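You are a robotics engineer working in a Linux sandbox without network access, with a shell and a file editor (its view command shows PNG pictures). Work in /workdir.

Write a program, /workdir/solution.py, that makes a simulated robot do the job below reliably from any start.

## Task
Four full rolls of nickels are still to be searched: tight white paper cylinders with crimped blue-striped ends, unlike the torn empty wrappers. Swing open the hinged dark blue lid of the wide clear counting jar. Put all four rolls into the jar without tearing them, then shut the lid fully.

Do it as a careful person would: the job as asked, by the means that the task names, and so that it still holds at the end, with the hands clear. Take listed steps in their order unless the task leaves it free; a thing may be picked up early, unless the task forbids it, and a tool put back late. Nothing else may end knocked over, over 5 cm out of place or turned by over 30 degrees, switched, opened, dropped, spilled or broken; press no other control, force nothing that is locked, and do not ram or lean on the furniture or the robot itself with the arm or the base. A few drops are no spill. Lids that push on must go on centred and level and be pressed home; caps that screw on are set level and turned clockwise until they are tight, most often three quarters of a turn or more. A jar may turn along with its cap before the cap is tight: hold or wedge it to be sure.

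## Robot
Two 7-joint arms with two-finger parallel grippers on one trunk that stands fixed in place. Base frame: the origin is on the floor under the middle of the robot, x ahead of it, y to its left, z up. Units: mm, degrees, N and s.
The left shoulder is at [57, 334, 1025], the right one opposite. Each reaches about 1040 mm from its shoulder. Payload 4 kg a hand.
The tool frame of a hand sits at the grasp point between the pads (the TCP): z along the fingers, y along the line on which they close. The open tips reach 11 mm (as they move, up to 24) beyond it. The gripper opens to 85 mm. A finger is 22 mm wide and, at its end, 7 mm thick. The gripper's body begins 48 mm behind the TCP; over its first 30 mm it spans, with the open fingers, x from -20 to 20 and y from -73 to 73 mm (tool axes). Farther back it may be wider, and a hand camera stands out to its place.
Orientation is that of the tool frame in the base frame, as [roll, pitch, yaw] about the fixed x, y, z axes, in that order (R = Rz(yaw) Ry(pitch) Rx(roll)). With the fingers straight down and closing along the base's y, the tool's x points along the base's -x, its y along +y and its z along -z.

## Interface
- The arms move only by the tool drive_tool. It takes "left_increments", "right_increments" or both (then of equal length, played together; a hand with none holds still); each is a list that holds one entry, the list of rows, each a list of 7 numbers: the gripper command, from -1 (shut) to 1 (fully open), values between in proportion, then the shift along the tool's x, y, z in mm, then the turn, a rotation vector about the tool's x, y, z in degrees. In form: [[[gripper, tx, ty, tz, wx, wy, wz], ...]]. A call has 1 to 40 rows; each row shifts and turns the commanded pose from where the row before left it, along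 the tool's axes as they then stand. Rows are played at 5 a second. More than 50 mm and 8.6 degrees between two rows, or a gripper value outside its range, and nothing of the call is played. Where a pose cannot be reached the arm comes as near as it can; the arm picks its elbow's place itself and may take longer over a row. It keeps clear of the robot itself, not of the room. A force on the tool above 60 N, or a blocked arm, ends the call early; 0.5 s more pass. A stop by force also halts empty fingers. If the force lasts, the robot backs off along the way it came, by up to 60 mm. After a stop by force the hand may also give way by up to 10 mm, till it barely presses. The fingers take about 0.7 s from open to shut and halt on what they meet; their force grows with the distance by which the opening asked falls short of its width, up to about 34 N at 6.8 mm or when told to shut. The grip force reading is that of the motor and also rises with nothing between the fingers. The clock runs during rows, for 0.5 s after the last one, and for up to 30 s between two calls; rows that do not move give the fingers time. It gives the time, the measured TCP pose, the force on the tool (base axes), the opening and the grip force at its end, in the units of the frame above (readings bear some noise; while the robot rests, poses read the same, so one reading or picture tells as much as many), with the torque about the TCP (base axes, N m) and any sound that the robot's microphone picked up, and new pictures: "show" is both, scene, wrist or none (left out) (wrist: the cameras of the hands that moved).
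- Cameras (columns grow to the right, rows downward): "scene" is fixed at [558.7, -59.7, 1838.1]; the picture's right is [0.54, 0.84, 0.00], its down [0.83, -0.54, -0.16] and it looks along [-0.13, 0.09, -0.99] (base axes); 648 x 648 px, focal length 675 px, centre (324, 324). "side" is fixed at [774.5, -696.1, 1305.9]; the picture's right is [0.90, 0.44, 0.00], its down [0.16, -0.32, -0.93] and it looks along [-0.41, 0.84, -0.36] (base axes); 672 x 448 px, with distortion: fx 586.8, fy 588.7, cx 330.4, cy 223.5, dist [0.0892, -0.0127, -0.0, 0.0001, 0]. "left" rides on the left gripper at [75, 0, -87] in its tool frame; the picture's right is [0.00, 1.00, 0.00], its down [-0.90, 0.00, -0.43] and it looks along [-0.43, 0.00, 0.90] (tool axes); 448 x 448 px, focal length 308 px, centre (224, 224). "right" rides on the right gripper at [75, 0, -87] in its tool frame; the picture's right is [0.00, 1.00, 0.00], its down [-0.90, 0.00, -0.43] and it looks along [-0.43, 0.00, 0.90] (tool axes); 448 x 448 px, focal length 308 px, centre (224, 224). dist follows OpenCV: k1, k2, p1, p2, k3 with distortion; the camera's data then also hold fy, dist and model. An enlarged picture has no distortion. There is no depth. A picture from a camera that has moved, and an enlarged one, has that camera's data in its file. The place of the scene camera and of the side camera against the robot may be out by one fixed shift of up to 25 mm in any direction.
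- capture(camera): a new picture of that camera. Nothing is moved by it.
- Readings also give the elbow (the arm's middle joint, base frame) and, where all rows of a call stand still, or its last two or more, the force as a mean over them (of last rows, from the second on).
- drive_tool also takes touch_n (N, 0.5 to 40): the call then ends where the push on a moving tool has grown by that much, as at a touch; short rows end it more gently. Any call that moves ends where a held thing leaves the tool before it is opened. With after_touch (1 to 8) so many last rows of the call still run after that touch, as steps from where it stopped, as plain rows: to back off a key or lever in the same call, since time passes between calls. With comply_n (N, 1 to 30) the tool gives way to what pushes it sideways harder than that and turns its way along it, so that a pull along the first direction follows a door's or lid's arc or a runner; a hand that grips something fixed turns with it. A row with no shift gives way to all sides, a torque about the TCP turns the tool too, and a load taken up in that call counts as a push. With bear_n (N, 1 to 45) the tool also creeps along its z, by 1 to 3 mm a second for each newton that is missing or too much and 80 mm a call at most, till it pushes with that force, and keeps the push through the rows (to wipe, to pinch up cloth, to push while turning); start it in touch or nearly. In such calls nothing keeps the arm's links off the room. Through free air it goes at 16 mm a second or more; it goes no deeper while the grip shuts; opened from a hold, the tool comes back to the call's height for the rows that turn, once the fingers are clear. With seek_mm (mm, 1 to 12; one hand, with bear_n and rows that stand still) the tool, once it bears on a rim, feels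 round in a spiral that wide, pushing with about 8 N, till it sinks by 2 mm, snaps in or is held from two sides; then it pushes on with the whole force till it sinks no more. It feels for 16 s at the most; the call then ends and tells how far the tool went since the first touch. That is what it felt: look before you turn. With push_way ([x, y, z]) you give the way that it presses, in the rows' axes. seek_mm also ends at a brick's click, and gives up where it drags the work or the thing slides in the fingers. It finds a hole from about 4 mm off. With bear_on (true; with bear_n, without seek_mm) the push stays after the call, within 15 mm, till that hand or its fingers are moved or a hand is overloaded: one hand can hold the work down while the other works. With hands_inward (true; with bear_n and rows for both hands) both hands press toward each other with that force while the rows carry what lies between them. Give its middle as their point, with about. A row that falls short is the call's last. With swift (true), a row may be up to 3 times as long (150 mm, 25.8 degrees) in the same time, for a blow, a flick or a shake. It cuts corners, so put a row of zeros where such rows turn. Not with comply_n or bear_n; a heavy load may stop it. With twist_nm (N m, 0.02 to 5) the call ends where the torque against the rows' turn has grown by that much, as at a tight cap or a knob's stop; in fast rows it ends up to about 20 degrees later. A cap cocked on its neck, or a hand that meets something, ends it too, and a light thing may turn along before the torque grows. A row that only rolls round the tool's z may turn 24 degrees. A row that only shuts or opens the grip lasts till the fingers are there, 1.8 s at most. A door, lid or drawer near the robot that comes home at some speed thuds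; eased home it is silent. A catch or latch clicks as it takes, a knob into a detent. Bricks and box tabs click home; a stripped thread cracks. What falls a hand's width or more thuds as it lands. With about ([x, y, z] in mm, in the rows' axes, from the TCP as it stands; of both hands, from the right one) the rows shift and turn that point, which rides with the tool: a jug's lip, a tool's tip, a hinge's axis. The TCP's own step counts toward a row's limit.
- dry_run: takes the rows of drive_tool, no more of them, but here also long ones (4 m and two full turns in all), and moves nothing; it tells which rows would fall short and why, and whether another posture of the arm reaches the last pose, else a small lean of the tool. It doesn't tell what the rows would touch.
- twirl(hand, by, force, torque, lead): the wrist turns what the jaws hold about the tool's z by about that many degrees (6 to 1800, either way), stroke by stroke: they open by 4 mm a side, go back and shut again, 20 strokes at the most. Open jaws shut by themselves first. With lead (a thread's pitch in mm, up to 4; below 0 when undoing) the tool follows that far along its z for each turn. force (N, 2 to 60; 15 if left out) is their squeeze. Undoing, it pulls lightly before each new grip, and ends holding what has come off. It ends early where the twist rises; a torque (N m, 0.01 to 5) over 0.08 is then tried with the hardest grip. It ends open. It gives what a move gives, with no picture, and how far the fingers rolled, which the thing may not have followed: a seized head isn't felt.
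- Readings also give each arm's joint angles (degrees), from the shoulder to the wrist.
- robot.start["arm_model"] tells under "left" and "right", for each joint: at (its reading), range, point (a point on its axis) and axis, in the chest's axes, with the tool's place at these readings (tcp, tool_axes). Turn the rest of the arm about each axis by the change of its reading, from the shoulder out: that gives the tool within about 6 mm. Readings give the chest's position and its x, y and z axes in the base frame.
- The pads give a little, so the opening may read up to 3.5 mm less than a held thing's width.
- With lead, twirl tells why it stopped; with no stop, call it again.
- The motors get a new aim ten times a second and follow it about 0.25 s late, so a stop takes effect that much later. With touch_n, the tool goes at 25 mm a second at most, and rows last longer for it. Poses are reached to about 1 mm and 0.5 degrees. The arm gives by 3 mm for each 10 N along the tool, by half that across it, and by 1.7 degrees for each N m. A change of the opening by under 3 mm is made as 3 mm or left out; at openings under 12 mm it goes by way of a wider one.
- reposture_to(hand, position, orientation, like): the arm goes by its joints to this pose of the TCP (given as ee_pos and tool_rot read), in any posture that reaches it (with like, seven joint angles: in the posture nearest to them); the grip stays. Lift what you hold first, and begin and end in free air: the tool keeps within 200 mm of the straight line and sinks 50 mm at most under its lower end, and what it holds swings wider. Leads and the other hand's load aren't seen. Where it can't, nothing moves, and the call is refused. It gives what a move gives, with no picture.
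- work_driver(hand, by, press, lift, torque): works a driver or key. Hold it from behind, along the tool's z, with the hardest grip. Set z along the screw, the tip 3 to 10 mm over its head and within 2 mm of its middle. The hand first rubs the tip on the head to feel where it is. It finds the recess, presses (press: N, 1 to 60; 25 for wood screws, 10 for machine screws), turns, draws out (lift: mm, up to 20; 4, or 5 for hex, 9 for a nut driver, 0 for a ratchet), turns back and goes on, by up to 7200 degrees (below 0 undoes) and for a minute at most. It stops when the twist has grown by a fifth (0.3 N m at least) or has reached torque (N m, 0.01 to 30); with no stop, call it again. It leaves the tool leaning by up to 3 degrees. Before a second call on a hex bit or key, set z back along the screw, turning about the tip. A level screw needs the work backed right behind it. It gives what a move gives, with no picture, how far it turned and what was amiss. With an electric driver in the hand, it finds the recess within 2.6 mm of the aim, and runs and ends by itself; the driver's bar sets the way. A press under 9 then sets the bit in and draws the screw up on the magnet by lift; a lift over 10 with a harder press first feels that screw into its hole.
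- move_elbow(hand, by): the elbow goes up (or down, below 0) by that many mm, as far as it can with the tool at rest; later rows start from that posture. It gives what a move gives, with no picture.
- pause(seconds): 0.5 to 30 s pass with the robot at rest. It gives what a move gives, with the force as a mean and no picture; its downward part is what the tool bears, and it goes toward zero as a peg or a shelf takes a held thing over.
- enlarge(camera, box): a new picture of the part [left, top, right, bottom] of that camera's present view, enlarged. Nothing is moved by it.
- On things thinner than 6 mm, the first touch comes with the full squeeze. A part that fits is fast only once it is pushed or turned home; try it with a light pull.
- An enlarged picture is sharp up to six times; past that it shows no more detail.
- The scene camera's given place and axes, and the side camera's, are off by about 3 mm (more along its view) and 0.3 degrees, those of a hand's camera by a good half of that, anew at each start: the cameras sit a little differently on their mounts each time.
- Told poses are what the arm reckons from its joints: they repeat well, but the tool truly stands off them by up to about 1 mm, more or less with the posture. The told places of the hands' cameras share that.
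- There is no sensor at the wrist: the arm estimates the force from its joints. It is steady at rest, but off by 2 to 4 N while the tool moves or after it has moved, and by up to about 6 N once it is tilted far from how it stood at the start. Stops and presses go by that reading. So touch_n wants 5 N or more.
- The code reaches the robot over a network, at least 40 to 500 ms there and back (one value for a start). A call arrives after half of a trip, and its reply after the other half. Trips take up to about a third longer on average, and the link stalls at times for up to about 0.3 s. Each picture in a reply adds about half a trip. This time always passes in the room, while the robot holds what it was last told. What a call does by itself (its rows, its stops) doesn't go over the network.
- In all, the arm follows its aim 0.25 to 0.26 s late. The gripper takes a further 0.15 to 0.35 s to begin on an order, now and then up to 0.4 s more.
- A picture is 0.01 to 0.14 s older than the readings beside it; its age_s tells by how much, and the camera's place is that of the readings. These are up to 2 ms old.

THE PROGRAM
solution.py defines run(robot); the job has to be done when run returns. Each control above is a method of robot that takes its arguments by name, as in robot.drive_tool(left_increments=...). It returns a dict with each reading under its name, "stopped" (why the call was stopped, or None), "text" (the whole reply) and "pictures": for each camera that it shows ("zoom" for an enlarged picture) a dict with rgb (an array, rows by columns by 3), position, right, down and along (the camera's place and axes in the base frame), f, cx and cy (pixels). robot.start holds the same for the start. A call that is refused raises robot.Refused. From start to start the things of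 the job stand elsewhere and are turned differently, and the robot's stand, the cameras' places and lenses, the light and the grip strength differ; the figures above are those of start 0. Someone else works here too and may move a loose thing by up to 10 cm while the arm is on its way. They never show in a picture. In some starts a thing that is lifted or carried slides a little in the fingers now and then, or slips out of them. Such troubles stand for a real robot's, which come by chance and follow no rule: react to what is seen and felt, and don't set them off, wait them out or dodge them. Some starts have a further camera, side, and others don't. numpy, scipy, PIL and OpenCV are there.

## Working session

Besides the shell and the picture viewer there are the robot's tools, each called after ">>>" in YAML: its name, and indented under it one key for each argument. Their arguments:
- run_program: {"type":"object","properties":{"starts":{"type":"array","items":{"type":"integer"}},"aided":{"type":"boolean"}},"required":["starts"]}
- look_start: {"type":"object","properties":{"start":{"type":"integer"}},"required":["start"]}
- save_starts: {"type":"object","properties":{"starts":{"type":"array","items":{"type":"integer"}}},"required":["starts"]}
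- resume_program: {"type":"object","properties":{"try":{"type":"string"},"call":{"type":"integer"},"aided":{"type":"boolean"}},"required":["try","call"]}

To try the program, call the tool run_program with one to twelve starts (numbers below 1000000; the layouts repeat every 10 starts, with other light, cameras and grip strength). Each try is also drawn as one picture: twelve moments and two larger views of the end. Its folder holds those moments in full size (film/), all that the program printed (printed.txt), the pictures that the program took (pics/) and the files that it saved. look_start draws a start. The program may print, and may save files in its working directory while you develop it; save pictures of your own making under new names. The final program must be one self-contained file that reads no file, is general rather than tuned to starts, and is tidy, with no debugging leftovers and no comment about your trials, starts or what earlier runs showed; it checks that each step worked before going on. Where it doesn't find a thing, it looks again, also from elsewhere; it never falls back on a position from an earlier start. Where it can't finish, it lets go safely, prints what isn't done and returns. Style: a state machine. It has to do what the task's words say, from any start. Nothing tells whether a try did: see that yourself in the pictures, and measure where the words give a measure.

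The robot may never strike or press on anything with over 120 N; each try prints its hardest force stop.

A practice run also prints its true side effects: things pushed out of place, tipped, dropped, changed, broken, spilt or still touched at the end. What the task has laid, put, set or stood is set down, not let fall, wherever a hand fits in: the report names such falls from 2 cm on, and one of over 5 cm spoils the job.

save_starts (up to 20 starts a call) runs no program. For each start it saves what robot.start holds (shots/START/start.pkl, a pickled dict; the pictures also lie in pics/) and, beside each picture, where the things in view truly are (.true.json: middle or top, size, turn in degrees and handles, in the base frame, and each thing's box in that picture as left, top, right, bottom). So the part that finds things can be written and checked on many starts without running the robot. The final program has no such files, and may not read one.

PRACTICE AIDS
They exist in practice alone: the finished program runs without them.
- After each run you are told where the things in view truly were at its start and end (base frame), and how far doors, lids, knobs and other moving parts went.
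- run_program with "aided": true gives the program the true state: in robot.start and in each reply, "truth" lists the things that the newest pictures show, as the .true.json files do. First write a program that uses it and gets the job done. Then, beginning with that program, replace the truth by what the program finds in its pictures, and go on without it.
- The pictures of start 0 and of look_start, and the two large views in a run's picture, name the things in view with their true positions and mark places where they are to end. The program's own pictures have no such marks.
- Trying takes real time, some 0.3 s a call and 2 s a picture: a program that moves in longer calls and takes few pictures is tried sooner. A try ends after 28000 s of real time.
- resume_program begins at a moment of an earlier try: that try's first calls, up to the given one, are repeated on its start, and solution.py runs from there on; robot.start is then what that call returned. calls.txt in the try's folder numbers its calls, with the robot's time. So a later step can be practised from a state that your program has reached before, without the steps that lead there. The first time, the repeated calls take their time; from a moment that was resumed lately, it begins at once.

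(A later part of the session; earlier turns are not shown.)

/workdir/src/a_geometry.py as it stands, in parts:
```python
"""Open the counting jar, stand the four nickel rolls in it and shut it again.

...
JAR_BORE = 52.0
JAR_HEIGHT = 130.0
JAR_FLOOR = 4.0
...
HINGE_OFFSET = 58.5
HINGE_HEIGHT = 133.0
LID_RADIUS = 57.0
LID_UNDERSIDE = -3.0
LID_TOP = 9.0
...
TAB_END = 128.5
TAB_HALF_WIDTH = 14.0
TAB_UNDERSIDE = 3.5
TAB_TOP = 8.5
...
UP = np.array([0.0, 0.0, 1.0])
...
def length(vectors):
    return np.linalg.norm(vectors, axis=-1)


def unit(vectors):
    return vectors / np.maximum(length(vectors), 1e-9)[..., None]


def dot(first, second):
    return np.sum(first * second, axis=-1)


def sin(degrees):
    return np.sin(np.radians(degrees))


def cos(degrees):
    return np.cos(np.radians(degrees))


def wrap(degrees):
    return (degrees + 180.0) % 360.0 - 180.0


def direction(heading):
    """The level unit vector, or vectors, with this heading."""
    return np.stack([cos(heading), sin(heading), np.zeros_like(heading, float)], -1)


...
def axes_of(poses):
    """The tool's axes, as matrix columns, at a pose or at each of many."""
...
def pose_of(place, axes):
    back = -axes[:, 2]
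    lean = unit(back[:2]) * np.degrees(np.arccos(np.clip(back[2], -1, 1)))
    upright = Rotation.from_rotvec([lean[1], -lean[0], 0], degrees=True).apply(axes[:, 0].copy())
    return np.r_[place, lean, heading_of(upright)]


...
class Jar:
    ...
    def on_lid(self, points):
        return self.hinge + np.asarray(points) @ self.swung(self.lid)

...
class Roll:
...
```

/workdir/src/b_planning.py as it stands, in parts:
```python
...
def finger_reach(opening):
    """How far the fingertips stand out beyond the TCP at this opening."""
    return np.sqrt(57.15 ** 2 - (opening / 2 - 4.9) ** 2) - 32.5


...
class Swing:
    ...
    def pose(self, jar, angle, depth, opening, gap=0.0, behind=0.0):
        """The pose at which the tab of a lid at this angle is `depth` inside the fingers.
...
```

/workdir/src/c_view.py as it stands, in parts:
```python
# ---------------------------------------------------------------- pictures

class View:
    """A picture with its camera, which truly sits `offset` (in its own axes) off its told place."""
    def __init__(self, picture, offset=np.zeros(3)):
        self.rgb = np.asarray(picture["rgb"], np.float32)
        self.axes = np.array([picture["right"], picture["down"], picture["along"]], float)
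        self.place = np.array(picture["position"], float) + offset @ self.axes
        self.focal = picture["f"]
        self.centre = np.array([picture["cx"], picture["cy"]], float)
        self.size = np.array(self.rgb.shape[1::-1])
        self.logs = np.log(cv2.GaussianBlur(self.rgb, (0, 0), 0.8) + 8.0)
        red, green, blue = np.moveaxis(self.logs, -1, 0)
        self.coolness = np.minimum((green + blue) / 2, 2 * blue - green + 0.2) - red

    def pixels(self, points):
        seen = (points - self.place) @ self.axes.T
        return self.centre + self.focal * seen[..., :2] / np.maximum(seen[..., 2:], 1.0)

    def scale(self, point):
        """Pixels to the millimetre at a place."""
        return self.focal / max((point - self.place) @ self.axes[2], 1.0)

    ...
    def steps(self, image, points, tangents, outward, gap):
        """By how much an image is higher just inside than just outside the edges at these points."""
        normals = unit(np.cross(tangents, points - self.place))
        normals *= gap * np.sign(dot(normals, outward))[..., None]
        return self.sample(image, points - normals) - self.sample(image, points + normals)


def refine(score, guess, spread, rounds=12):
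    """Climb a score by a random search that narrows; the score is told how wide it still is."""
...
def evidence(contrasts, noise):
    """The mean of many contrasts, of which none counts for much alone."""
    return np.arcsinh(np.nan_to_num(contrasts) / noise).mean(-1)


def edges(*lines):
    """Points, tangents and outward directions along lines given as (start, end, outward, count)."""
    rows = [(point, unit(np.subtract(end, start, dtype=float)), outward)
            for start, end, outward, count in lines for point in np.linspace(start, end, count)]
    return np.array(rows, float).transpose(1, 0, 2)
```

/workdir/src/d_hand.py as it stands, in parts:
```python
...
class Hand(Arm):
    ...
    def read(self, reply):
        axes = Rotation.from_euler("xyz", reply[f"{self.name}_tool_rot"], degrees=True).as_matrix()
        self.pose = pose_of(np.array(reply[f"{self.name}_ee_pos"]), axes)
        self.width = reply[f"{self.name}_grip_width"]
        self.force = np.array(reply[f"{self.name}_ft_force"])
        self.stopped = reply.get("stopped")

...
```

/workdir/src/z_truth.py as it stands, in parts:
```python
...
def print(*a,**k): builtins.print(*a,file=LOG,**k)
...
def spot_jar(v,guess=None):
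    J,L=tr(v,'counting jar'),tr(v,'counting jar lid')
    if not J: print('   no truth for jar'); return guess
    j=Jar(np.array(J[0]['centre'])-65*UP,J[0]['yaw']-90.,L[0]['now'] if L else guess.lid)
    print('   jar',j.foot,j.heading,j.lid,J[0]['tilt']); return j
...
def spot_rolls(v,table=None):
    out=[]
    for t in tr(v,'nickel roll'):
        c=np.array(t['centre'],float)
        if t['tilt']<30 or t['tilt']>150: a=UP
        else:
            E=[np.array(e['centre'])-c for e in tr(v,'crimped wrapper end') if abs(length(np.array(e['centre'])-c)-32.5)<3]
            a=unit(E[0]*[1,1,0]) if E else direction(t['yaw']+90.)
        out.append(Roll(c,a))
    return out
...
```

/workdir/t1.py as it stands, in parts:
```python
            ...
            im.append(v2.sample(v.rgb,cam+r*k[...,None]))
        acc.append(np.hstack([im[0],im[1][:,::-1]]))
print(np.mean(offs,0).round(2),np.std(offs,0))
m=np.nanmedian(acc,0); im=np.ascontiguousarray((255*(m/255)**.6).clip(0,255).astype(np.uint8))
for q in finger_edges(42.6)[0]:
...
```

View /workdir/v/z.png

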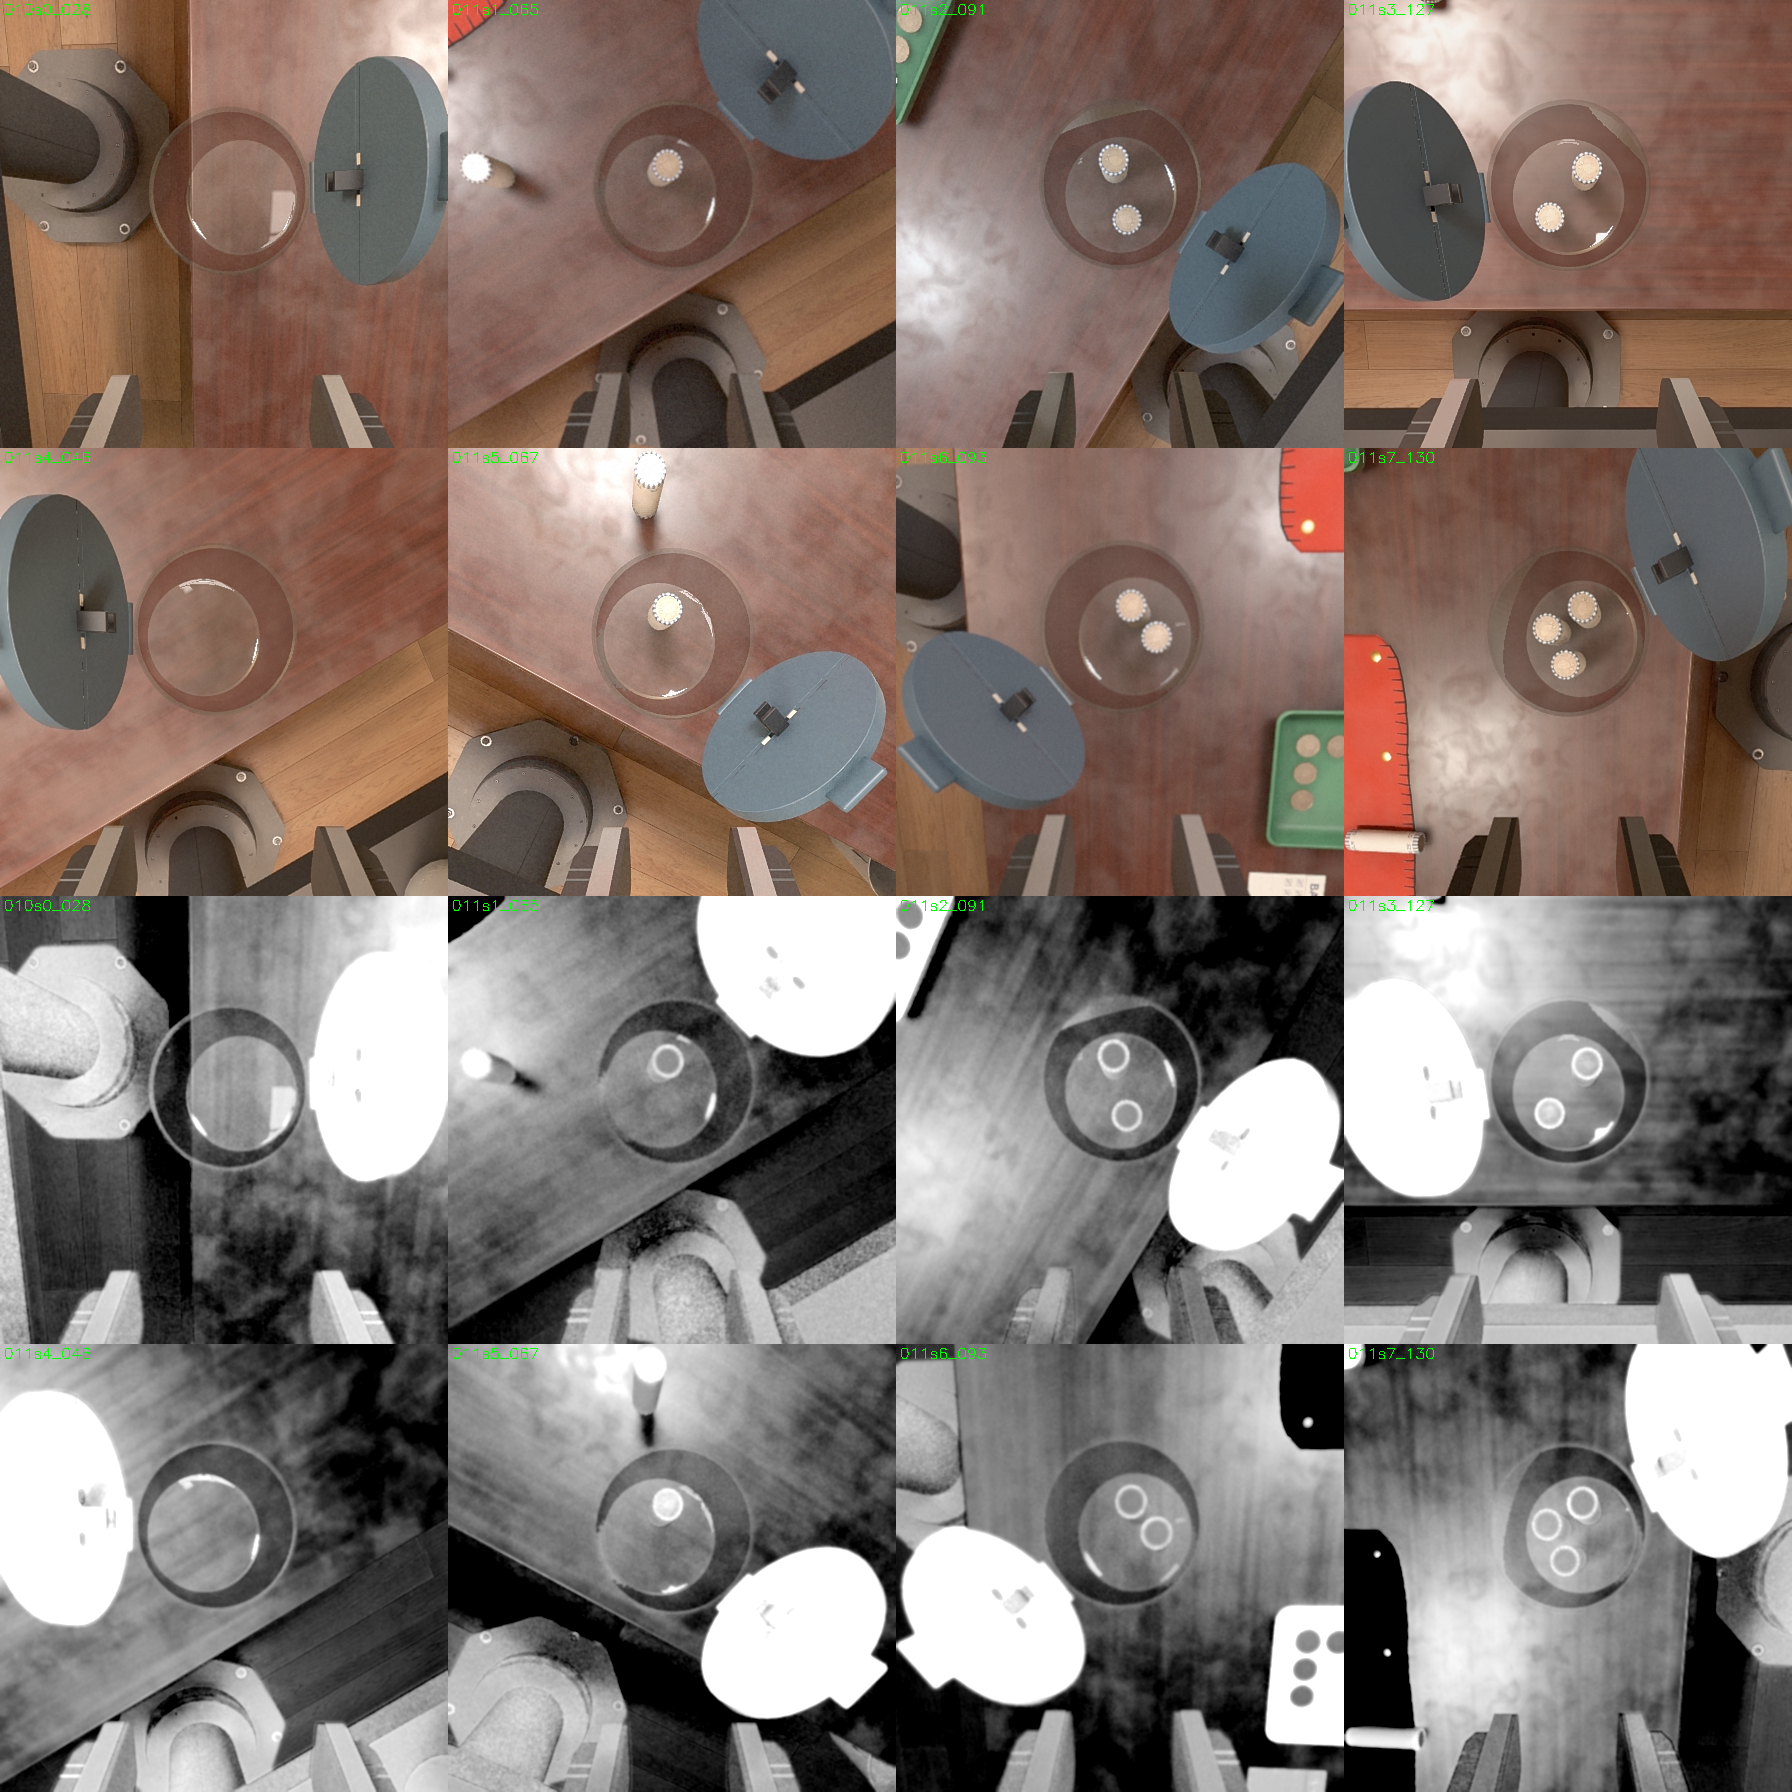

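```bash
cd /workdir && free -m | head -2; cat /sys/fs/cgroup/memory.max 2>/dev/null; rm -f v/z.png; sed -i 's/\.0005/.001/g; s/acc.append(np.hstack(\[im\[0\],im\[1\]\[:,::-1\]\]))/acc.append(np.nan_to_num(np.hstack([im[0],im[1][:,::-1]])).astype(np.uint8))/; s/np.nanmedian(acc,0)/np.median(np.array(acc),0)/' t1.py && python t1.py
```

```text
               total        used        free      shared  buff/cache   available
Mem:            3984         253        3817          13          74        3731
0 left [-0.5  3.4  1.2] [2.6] 0.04 | 0 right [-1.2  0.9 -2.1] [2.2] 0.04
1 left [-1.   1.7 -5. ] [2.6] 0.04 | 1 right [-3.3 -0.1  0.9] [2.3] 0.04
2 left [ 1.1  2.1 -0.9] [2.4] 0.04 | 2 right [ 0.5  0.9 -0.2] [2.3] 0.04
3 left [-0.7  1.3 -0.7] [2.5] 0.04 | 3 right [0.3 1.  2. ] [2.4] 0.04
4 left [ 0.4 -0.7 -0.4] [2.5] 0.04 | 4 right [ 0.8 -0.3  2.5] [2.3] 0.04
5 left [-1.5 -1.5  0.7] [2.4] 0.04 | 5 right [ 1.6 -0.1  2.2] [2.4] 0.04
6 left [-2.4  0.9  0.8] [2.5] 0.04 | 6 right [-0.1  2.6  3.1] [2.3] 0.04
7 left [ 0.   1.3 -2.2] [2.5] 0.04 | 7 right [-1.7 -0.3 -2.1] [2.2] 0.05
8 left [ 1.7  2.  -0.2] [2.3] 0.04 | 8 right [0.  0.4 1. ] [2.2] 0.04
9 left [-1.  -0.2 -2.5] [2.3] 0.04 | 9 right [ 1.8 -1.4 -0.5] [2.5] 0.04
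10 left [0.7 0.4 7. ] [2.4] 0.04 | 10 right [ 0.6 -1.6 -1.3] [2.2] 0.04
11 left [ 0.  -0.1  1.7] [2.5] 0.04 | 11 right [ 1.4 -0.4  3.9] [2.7] 0.04
12 left [-0.2  2.   0.9] [2.4] 0.04 | 12 right [-1.9  1.7 -1. ] [2.5] 0.04
13 left [-1.8  1.7 -2.8] [2.5] 0.04 | 13 right [ 1.2 -2.3  1.1] [2.2] 0.04
14 left [ 1.1  1.1 -1.1] [2.4] 0.04 | 14 right [-0.4 -0.1  3.5] [2.4] 0.03
15 left [-0.8 -0.3 -2. ] [2.6] 0.03 | 15 right [-0.8  1.4  0.2] [2.3] 0.04
16 left [-0.2  1.5 -1.2] [2.5] 0.04 | 16 right [1.4 1.3 3. ] [2.3] 0.04
17 left [-1.   0.8  0.4] [2.4] 0.05 | 17 right [ 0.4 -0.2  0.4] [2.3] 0.04
18 left [-1.4  0.2 -0.2] [2.5] 0.04 | 18 right [0.7 0.9 2.7] [2.4] 0.04
19 left [ 0.4 -0.2 -5. ] [2.7] 0.04 | 19 right [0.1 1.4 3.9] [2.6] 0.05
[-0.1  0.6  0.3] [1.2 1.2 2.4]
```

View /workdir/v/z.png

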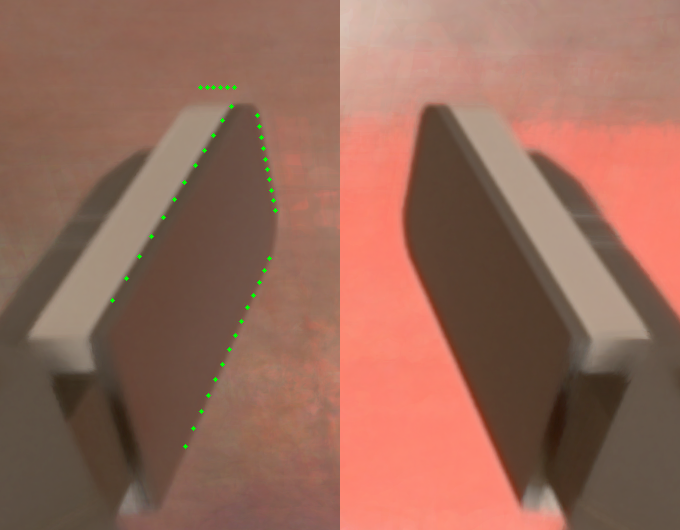

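```bash
cd /workdir && cat > src/c_jar.py <<'E'

def camera_offset(view, pose, opening):
    """How far a hand's camera sits off its told place, going by where it sees the pads' edges."""
    tip, pad = finger_reach(opening), opening / 2
    half = edges(((-11, pad, tip - 30), (-11, pad, tip - 6), -UP[::-1], 14),
                 ((-6, pad, tip), (6, pad, tip), UP, 10),
                 ((10, pad + 1.5, tip - 2), (10, pad + 5, tip - 2), UP, 8),
                 ((11, pad + 1, tip - 33), (11, pad + 1, tip - 6), UP[::-1], 12))
    points, tangents, outward = np.hstack([half, half * [1, -1, 1]]) @ axes_of(pose).T

    def score(offsets, width):
        seen = pose[:3] + points - (offsets @ view.axes)[:, None]
        return evidence(length(view.steps(view.logs, seen, tangents, outward, max(2.5 * width, 0.45))), 0.15)

    return refine(score, np.zeros(3), [2.5, 2.5, 4.0])


# ---------------------------------------------------------------- finding the jar

def circle(radius, headings, middle=np.zeros(3)):
    """Points, tangents and outward directions on a level circle."""
    return np.array([middle + radius * direction(headings), direction(headings + 90), direction(headings)])


def rectangle(along, half_length, half_width, up):
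    """The edges of a patch on the lid; the one toward the hinge comes last."""
    near, far, inset = along - half_length, along + half_length, half_width - 2
    return edges(((near + 2, -half_width, up), (far - 2, -half_width, up), (0, -1, 0), 3),
                 ((near + 2, half_width, up), (far - 2, half_width, up), (0, 1, 0), 3),
                 ((far, -inset, up), (far, inset, up), (1, 0, 0), 4),
                 ((near, -inset, up), (near, inset, up), (-1, 0, 0), 4))


LID_DISC = circle(LID_RADIUS, np.r_[20.0:160.0:8.0, -20.0:-160.0:-8.0], np.array([HINGE_OFFSET, 0, LID_TOP]))
LID_OUTLINE = np.hstack([LID_DISC, rectangle(TAB_END - 7, 7, TAB_HALF_WIDTH, TAB_TOP)[:, :-4]])
LID_THICKNESS = np.where(np.arange(LID_OUTLINE.shape[1]) < LID_DISC.shape[1],
                         LID_TOP - LID_UNDERSIDE, TAB_TOP - TAB_UNDERSIDE)
LID_PATCHES = np.hstack([rectangle(HINGE_OFFSET + 28, 8, 23, LID_TOP + 0.5),
                         rectangle(HINGE_OFFSET - 30, 6, 11, LID_TOP + 3)])
JAR_MOUTH = circle(JAR_BORE, np.arange(0.0, 360.0, 7.5), JAR_HEIGHT * UP)
JAR_BOTTOM = circle(JAR_BORE, np.arange(0.0, 360.0, 15.0), JAR_FLOOR * UP)


def jar_contrasts(view, jars, gap):
    """The contrasts along the lid's outline and along the jar's details, for rows of (foot, heading, lid).

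    The blue lid is cooler in colour than what is around it or printed on it,
    and the jar's rim and bottom are cooler than its wall.
    """
    feet, front, angle = jars[:, None, :3], direction(jars[:, 3]), jars[:, 4:]
    axes = np.stack([cos(angle) * front + sin(angle) * UP, np.cross(UP, front),
                     cos(angle) * UP - sin(angle) * front], 1)
    hinges, normal = feet + HINGE_HEIGHT * UP - HINGE_OFFSET * front[:, None], axes[:, 2:]
    points, tangents, outward = LID_OUTLINE[:, None] @ axes
    to_camera = view.place - hinges - points
    lower = (dot(to_camera, normal) > 0) == (dot(to_camera, outward) > 0)
    points = hinges + points - (lower * LID_THICKNESS)[..., None] * normal
    outline = view.steps(view.coolness, points, tangents, outward, gap)
    if angle.mean() < 45:
        points, tangents, outward = LID_PATCHES[:, None] @ axes
        return outline, -view.steps(view.coolness, hinges + points, tangents, outward, gap)
    mouth, bottom = (view.steps(view.coolness, feet + ring[0], *ring[1:], gap) for ring in (JAR_MOUTH, JAR_BOTTOM))
    return outline, 3.0 * np.hstack([-mouth, bottom])


def jar_scores(view, jars, gap):
    outline, details = jar_contrasts(view, jars, gap)
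    return evidence(outline, 0.06) + 0.6 * evidence(details, 0.06)


def fit_jar(view, jar, shift=4.0, turn=3.0, rise=0.0, swing=0.0):
    """The jar near this guess that suits the picture best, and how well it does."""
    middle = jar.on_lid((HINGE_OFFSET, 0, 0))
    sight, finest = middle - view.place, 1.3 / view.scale(middle)
    spread = np.diag([shift, shift, 0.0, turn, swing])
    spread[2, :3] = rise * sight / sight[2]
    best = refine(lambda jars, width: jar_scores(view, jars, max(1.2 * shift * width, finest)),
                  np.r_[jar.foot, jar.heading, jar.lid], spread)
    outline, details = jar_contrasts(view, best[None], max(finest, 1.5))
    return Jar(best[:3], best[3], best[4]), (np.mean(outline > 0.04), np.mean(details > 0.04), np.mean(np.isfinite(outline)))

E
cat > data.py <<'E'
import pickle,glob,time,sys,os
exec(''.join(open(f).read() for f in sorted(glob.glob('/workdir/src/[a-c]_*.py'),key=lambda f:(f.split('/')[-1][0],'view' not in f,f))))
np.set_printoptions(suppress=True,precision=1,linewidth=200)
_off={}
def offset(s,h):
    if (s,h) not in _off:
        st=pickle.load(open(f'/workdir/shots/{s}/start.pkl','rb'))
        ax=Rotation.from_euler('xyz',st[h+'_tool_rot'],degrees=True).as_matrix()
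        _off[s,h]=camera_offset(View(st['pictures'][h]),pose_of(np.array(st[h+'_ee_pos']),ax),st[h+'_grip_width'])
    return _off[s,h]
def load(f,cal=True):
    d=pickle.load(open(f,'rb')); d['rgb']=cv2.imdecode(d['rgb'],1)[...,::-1].copy()
    s=int(f.split('/')[-2].split('start')[1]); scene=d['position'][2]>1500
    v=View(d,d['offset'] if 'offset' in d else offset(s,d['hand']) if cal and not scene else np.zeros(3))
    v.d=d; v.start=s; v.truth=d.get('truth') or []; v.name=f.split('/')[-2][:3]+'s'+str(s)+'_'+f.split('view_')[1][:3]
    v.zoom=d['f']>312 if not scene else d['f']>950; v.scene=scene
    return v
def views(tag,runs='*',zoom=None,scene=None,cal=True):
    for f in sorted(glob.glob(f'/workdir/runs/{runs}/view_*_{tag}.pkl')):
        v=load(f,cal)
        if (zoom is None or v.zoom==zoom) and (scene is None or v.scene==scene): yield v
def tr(v,n): return [t for t in v.truth if t['name']==n]
def true_jar(v):
    J,L=tr(v,'counting jar'),tr(v,'counting jar lid')
    if J and L: return Jar(np.array(J[0]['centre'])-65*UP,wrap(J[0]['yaw']-90.),L[0]['now'])
def true_rolls(v):
    out=[]
    for t in tr(v,'nickel roll'):
        c=np.array(t['centre'],float)
        E=[np.array(e['centre'])-c for e in tr(v,'crimped wrapper end') if abs(length(np.array(e['centre'])-c)-32.5)<2]
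        if t['tilt']<4 or t['tilt']>176: a=UP
        elif abs(t['tilt']-90)<4: a=direction(t['yaw']+90.) if not E or abs(unit(E[0])@direction(t['yaw']+90.))>.99 else unit(E[0]*[1,1,0])
        else: a=unit(E[0]) if E else UP
        out.append(Roll(c,a))
    return out
def sheet(ims,names,cols,size=400,out='/workdir/v/z.png'):
    rows=(len(ims)+cols-1)//cols; m=np.zeros((rows*size,cols*size,3),np.uint8)
    for k,(i,n) in enumerate(zip(ims,names)):
        i=np.clip(np.nan_to_num(i),0,255).astype(np.uint8)
        if i.ndim==2: i=np.dstack([i]*3)
        s=size/max(i.shape[:2]); i=cv2.resize(i,None,fx=s,fy=s,interpolation=cv2.INTER_AREA if s<1 else cv2.INTER_CUBIC)[:size,:size]
        y,x=k//cols*size,k%cols*size; m[y:y+i.shape[0],x:x+i.shape[1]]=i[...,::-1]
        cv2.putText(m,str(n),(x+3,y+14),0,.5,(0,255,0),1)
    cv2.imwrite(out,m)
E
cat > t1.py <<'E'
exec(open('data.py').read())
O=np.array([offset(s,h) for s in range(20) for h in('left','right')]); print(O.mean(0).round(2),O.std(0))
rng=np.random.default_rng(1)
for cal in (False,True):
  E={0:[],1:[]}
  for v in views('inspect_jar',zoom=True,cal=cal):
    j=true_jar(v)
    if j is None or tr(v,'counting jar')[0]['tilt']>0.5: continue
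    g=Jar(j.foot+rng.normal(size=3)*[2,2,4*(j.lid<45)],j.heading+rng.normal()*2,j.lid)
    t0=time.time(); f,q=fit_jar(v,g,rise=8. if j.lid<45 else 0,swing=0 if j.lid<45 else 3)
    ax=axes_of(v.d['pose'])
    e=np.r_[f.foot-j.foot,wrap(f.heading-j.heading),f.lid-j.lid,((f.foot-j.foot)*[1,1,0]@ax)[:2]]
    E[int(j.lid>45)].append(np.r_[e,q])
    if cal and j.lid<45: print(v.name,v.d['hand'][0],j.lid,e,np.round(q,2).tolist(),round(time.time()-t0,2))
  for k in E: print(cal,k,len(E[k]),'mean',np.mean(E[k],0).round(2).tolist(),'\n  sd',np.std(E[k],0).round(2).tolist(),'\n  max',np.abs(E[k]).max(0),np.min(E[k],0)[-3:].round(2).tolist())
E
python t1.py
```

```text
[-0.1  0.7 -0.1] [1.2 1.1 2.4]
False 0 28 mean [-0.14, -0.61, 0.35, 0.18, 0.0, -0.03, 0.51, 1.0, 1.0, 1.0] 
  sd [1.49, 1.51, 1.36, 0.38, 0.0, 1.44, 1.56, 0.0, 0.0, 0.0] 
  max [3.2 3.7 2.5 0.9 0.  3.2 3.7 1.  1.  1. ] [1.0, 1.0, 1.0]
False 1 60 mean [0.14, 0.11, 0.0, 0.04, -0.39, 0.23, 0.24, 0.76, 0.94, 0.79] 
  sd [1.6, 1.6, 0.0, 0.47, 1.11, 1.39, 1.74, 0.19, 0.05, 0.2] 
  max [3.5 4.7 0.  1.2 3.6 4.7 4.1 1.  1.  1. ] [0.39, 0.78, 0.39]
010s0_017 r -0.0 [-1.6  0.6  1.3  0.3  0.  -1.6 -0.6] [1.0, 1.0, 1.0] 0.04
010s0_165 r -0.0 [-1.1 -0.   1.3 -0.4  0.  -0.6 -1. ] [1.0, 1.0, 1.0] 0.04
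011s1_016 r -0.0 [ 0.5 -0.3  0.2  0.5  0.   0.5  0.3] [1.0, 1.0, 1.0] 0.04
011s1_175 r -0.0 [ 0.2 -0.3  0.1 -0.3  0.   0.2  0.3] [1.0, 1.0, 1.0] 0.04
011s2_017 r -0.0 [-2.  -1.2  0.5  0.5  0.  -2.   1.2] [1.0, 1.0, 1.0] 0.04
011s2_185 l -0.0 [ 0.2 -1.   1.1 -0.2  0.   1.   0.3] [1.0, 1.0, 1.0] 0.04
011s3_017 r -0.0 [-2.8 -1.4  0.7  0.4  0.  -2.7  1.4] [1.0, 1.0, 1.0] 0.04
011s4_017 r -0.0 [ 0.5 -0.   0.9 -0.1  0.   0.5  0. ] [1.0, 1.0, 1.0] 0.04
011s4_172 r -0.0 [ 0.9  0.   0.9  0.2  0.   0.9 -0. ] [1.0, 1.0, 1.0] 0.04
011s5_016 r -0.0 [-1.8 -0.6 -1.   0.9  0.  -1.7  0.6] [1.0, 1.0, 1.0] 0.04
011s5_185 l -0.0 [ 0.1 -0.  -0.1  0.4  0.   0.1  0. ] [1.0, 1.0, 1.0] 0.04
011s6_017 r -0.0 [-0.3  0.2 -0.5 -0.   0.  -0.3 -0.2] [1.0, 1.0, 1.0] 0.04
011s6_186 l -0.0 [ 0.1  1.   0.8  0.4  0.  -0.9 -0.6] [1.0, 1.0, 1.0] 0.04
011s7_017 r -0.0 [-0.4 -0.8  0.7 -0.1  0.  -0.3  0.8] [1.0, 1.0, 1.0] 0.04
011s8_016 r -0.0 [-0.2 -0.3  0.6  0.7  0.  -0.2  0.3] [1.0, 1.0, 1.0] 0.04
011s8_178 r -0.0 [-0.6 -0.2  0.3  0.3  0.  -0.6  0.2] [1.0, 1.0, 1.0] 0.04
011s9_016 r -0.0 [-0.6 -0.2  1.3 -0.5  0.  -0.6  0.2] [1.0, 1.0, 1.0] 0.04
011s9_196 r -0.0 [-0.1  0.2  1.  -0.2  0.   0.  -0.2] [1.0, 1.0, 1.0] 0.04
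013s0_017 r -0.0 [-2.   0.7  1.2  0.2  0.  -1.9 -0.7] [1.0, 1.0, 1.0] 0.04
013s1_016 r -0.0 [ 0.3 -0.4  0.2  0.5  0.   0.3  0.4] [1.0, 1.0, 1.0] 0.04
013s2_017 r -0.0 [-2.2 -1.1  0.8  0.5  0.  -2.1  1.1] [1.0, 1.0, 1.0] 0.04
013s3_016 r -0.0 [-2.7 -1.6  0.5  0.5  0.  -2.6  1.6] [1.0, 1.0, 1.0] 0.04
013s4_017 r -0.0 [ 0.7  0.   1.  -0.2  0.   0.7 -0. ] [1.0, 1.0, 1.0] 0.04
013s5_017 r -0.0 [-1.9 -0.6 -0.7  0.7  0.  -1.9  0.6] [1.0, 1.0, 1.0] 0.04
013s6_017 r -0.0 [-0.2  0.  -0.9  0.   0.  -0.2 -0. ] [1.0, 1.0, 1.0] 0.04
013s7_017 r -0.0 [ 0.1 -0.8  1.2 -0.   0.   0.1  0.8] [1.0, 1.0, 1.0] 0.04
013s8_016 r -0.0 [-0.2 -0.1  0.7  0.7  0.  -0.2  0.1] [1.0, 1.0, 1.0] 0.04
013s9_017 r -0.0 [-0.6 -0.1  0.9 -0.5  0.  -0.5  0.1] [1.0, 1.0, 1.0] 0.04
True 0 28 mean [-0.63, -0.29, 0.53, 0.18, 0.0, -0.6, 0.25, 1.0, 1.0, 1.0] 
  sd [1.05, 0.61, 0.66, 0.38, 0.0, 1.05, 0.6, 0.0, 0.0, 0.0] 
  max [2.8 1.6 1.3 0.9 0.  2.7 1.6 1.  1.  1. ] [1.0, 1.0, 1.0]
True 1 60 mean [-0.09, 0.16, 0.0, 0.03, -0.28, -0.34, -0.03, 0.76, 0.94, 0.79] 
  sd [1.03, 0.74, 0.0, 0.49, 0.92, 0.9, 0.83, 0.19, 0.06, 0.2] 
  max [2.6 1.5 0.  1.2 3.3 2.6 2.1 1.  1.  1. ] [0.39, 0.78, 0.39]
```

```bash
cd /workdir && cat > t1.py <<'E'
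exec(open('data.py').read())
D=[]
for s in range(20):
    st=pickle.load(open(f'shots/{s}/start.pkl','rb'))
    for h in ('left','right'):
        ax=Rotation.from_euler('xyz',st[h+'_tool_rot'],degrees=True).as_matrix()
        D.append((st['pictures'][h],np.array(st[h+'_ee_pos']),ax,offset(s,h)))
m=np.mean([d[3] for d in D],0)
pad=42.6; tip=finger_reach(85.2); print(tip)
L={'back':(((-11, pad, tip - 30), (-11, pad, tip - 6), -UP[::-1], 14),(1,0,0)),
'tip':(((-6, pad, tip), (6, pad, tip), UP, 10),(0,0,1)),
'corner':(((10, pad + 1.5, tip - 2), (10, pad + 5, tip - 2), UP, 8),(0,0,1)),
'front':(((11, pad + 1, tip - 33), (11, pad + 1, tip - 6), UP[::-1], 12),(0,1,0)),
'outer':(((11, pad + 6.5, tip - 33), (11, pad + 6.5, tip - 6), UP[::-1], 12),(0,1,0)),
'palm':(((20, 8, -48), (20, 15, -48), UP, 8),(0,0,1)),
}
ds=np.arange(-4,4.01,.1)
for k,(ln,dv) in L.items():
    pk=[];hs=[]
    for pic,p,ax,o in D:
        v=View(pic,o-m); H=edges(ln); H=np.array([H[0]+d*np.array(dv) for d in ds]),H[1],H[2]
        c=0
        for sg in (1,-1):
            P,T,O=[(a*[1,sg,1])@ax.T for a in H]
            c=c+evidence(length(v.steps(v.logs,P+p,T,O,.45)),.15)/2
        pk.append(ds[c.argmax()]); hs.append(c.max())
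    print(k,np.median(pk).round(2),np.percentile(pk,[10,90]).round(2).tolist(),np.mean(hs).round(2))
E
python t1.py
```

```text
10.451513360998113
back 0.5 [0.4, 0.7] 2.62
tip 0.6 [0.39, 0.81] 2.71
corner 1.0 [0.89, 1.21] 1.97
front 0.5 [0.4, 0.6] 2.94
outer 0.3 [0.2, 0.4] 2.71
palm -3.2 [-4.0, 1.71] 1.76
```

```bash
cd /workdir && python - <<'E'
s=open('src/c_jar.py').read()
a=s.index('    tip, pad = finger_reach(opening)'); b=s.index('    points, tangents, outward = np.hstack([half')
s=s[:a]+'''    tip, pad = finger_reach(opening) + 0.6, opening / 2
    half = edges(((-10.5, pad, tip - 30), (-10.5, pad, tip - 6), UP[::-1], 14),
                 ((-6, pad, tip), (6, pad, tip), UP, 12),
                 ((10, pad + 1.5, tip - 1.6), (10, pad + 5, tip - 1.6), UP, 10),
                 ((11, pad + 1.5, tip - 33), (11, pad + 1.5, tip - 6), UP[::-1], 10),
                 ((11, pad + 6.8, tip - 33), (11, pad + 6.8, tip - 6), UP[::-1], 8))
'''+s[b:]
open('src/c_jar.py','w').write(s)
E
cat > t1.py <<'E'
exec(open('data.py').read())
O=np.array([offset(s,h) for s in range(20) for h in('left','right')]); print(O.mean(0).round(2),O.std(0))
ims=[];names=[]
def crop(v,r,h=55):
    c=v.pixels(r.middle); k=int(h*v.scale(r.middle)); 
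    return cv2.getRectSubPix(v.rgb,(2*k,2*k),tuple(c.astype(float)))
seen=set()
for v in views('find_things',runs='01[01]*',scene=True,zoom=True):
    R=[r for r in true_rolls(v) if not r.stands and length(v.pixels(r.middle)-324)<110]
    if R and v.start not in seen: seen.add(v.start); ims.append(crop(v,R[0],75)); names.append(v.name)
seen=set()
for v in views('take_roll',runs='01[01]*',zoom=True):
    R=[r for r in true_rolls(v) if not r.stands and length(v.pixels(r.middle)-224)<40]
    if R and v.start not in seen: seen.add(v.start); ims.append(crop(v,R[0])); names.append(v.name)
sheet(ims,names,5,340)
E
python t1.py
```

```text
[-0.1  0.   0. ] [1.2 1.1 2.4]
```

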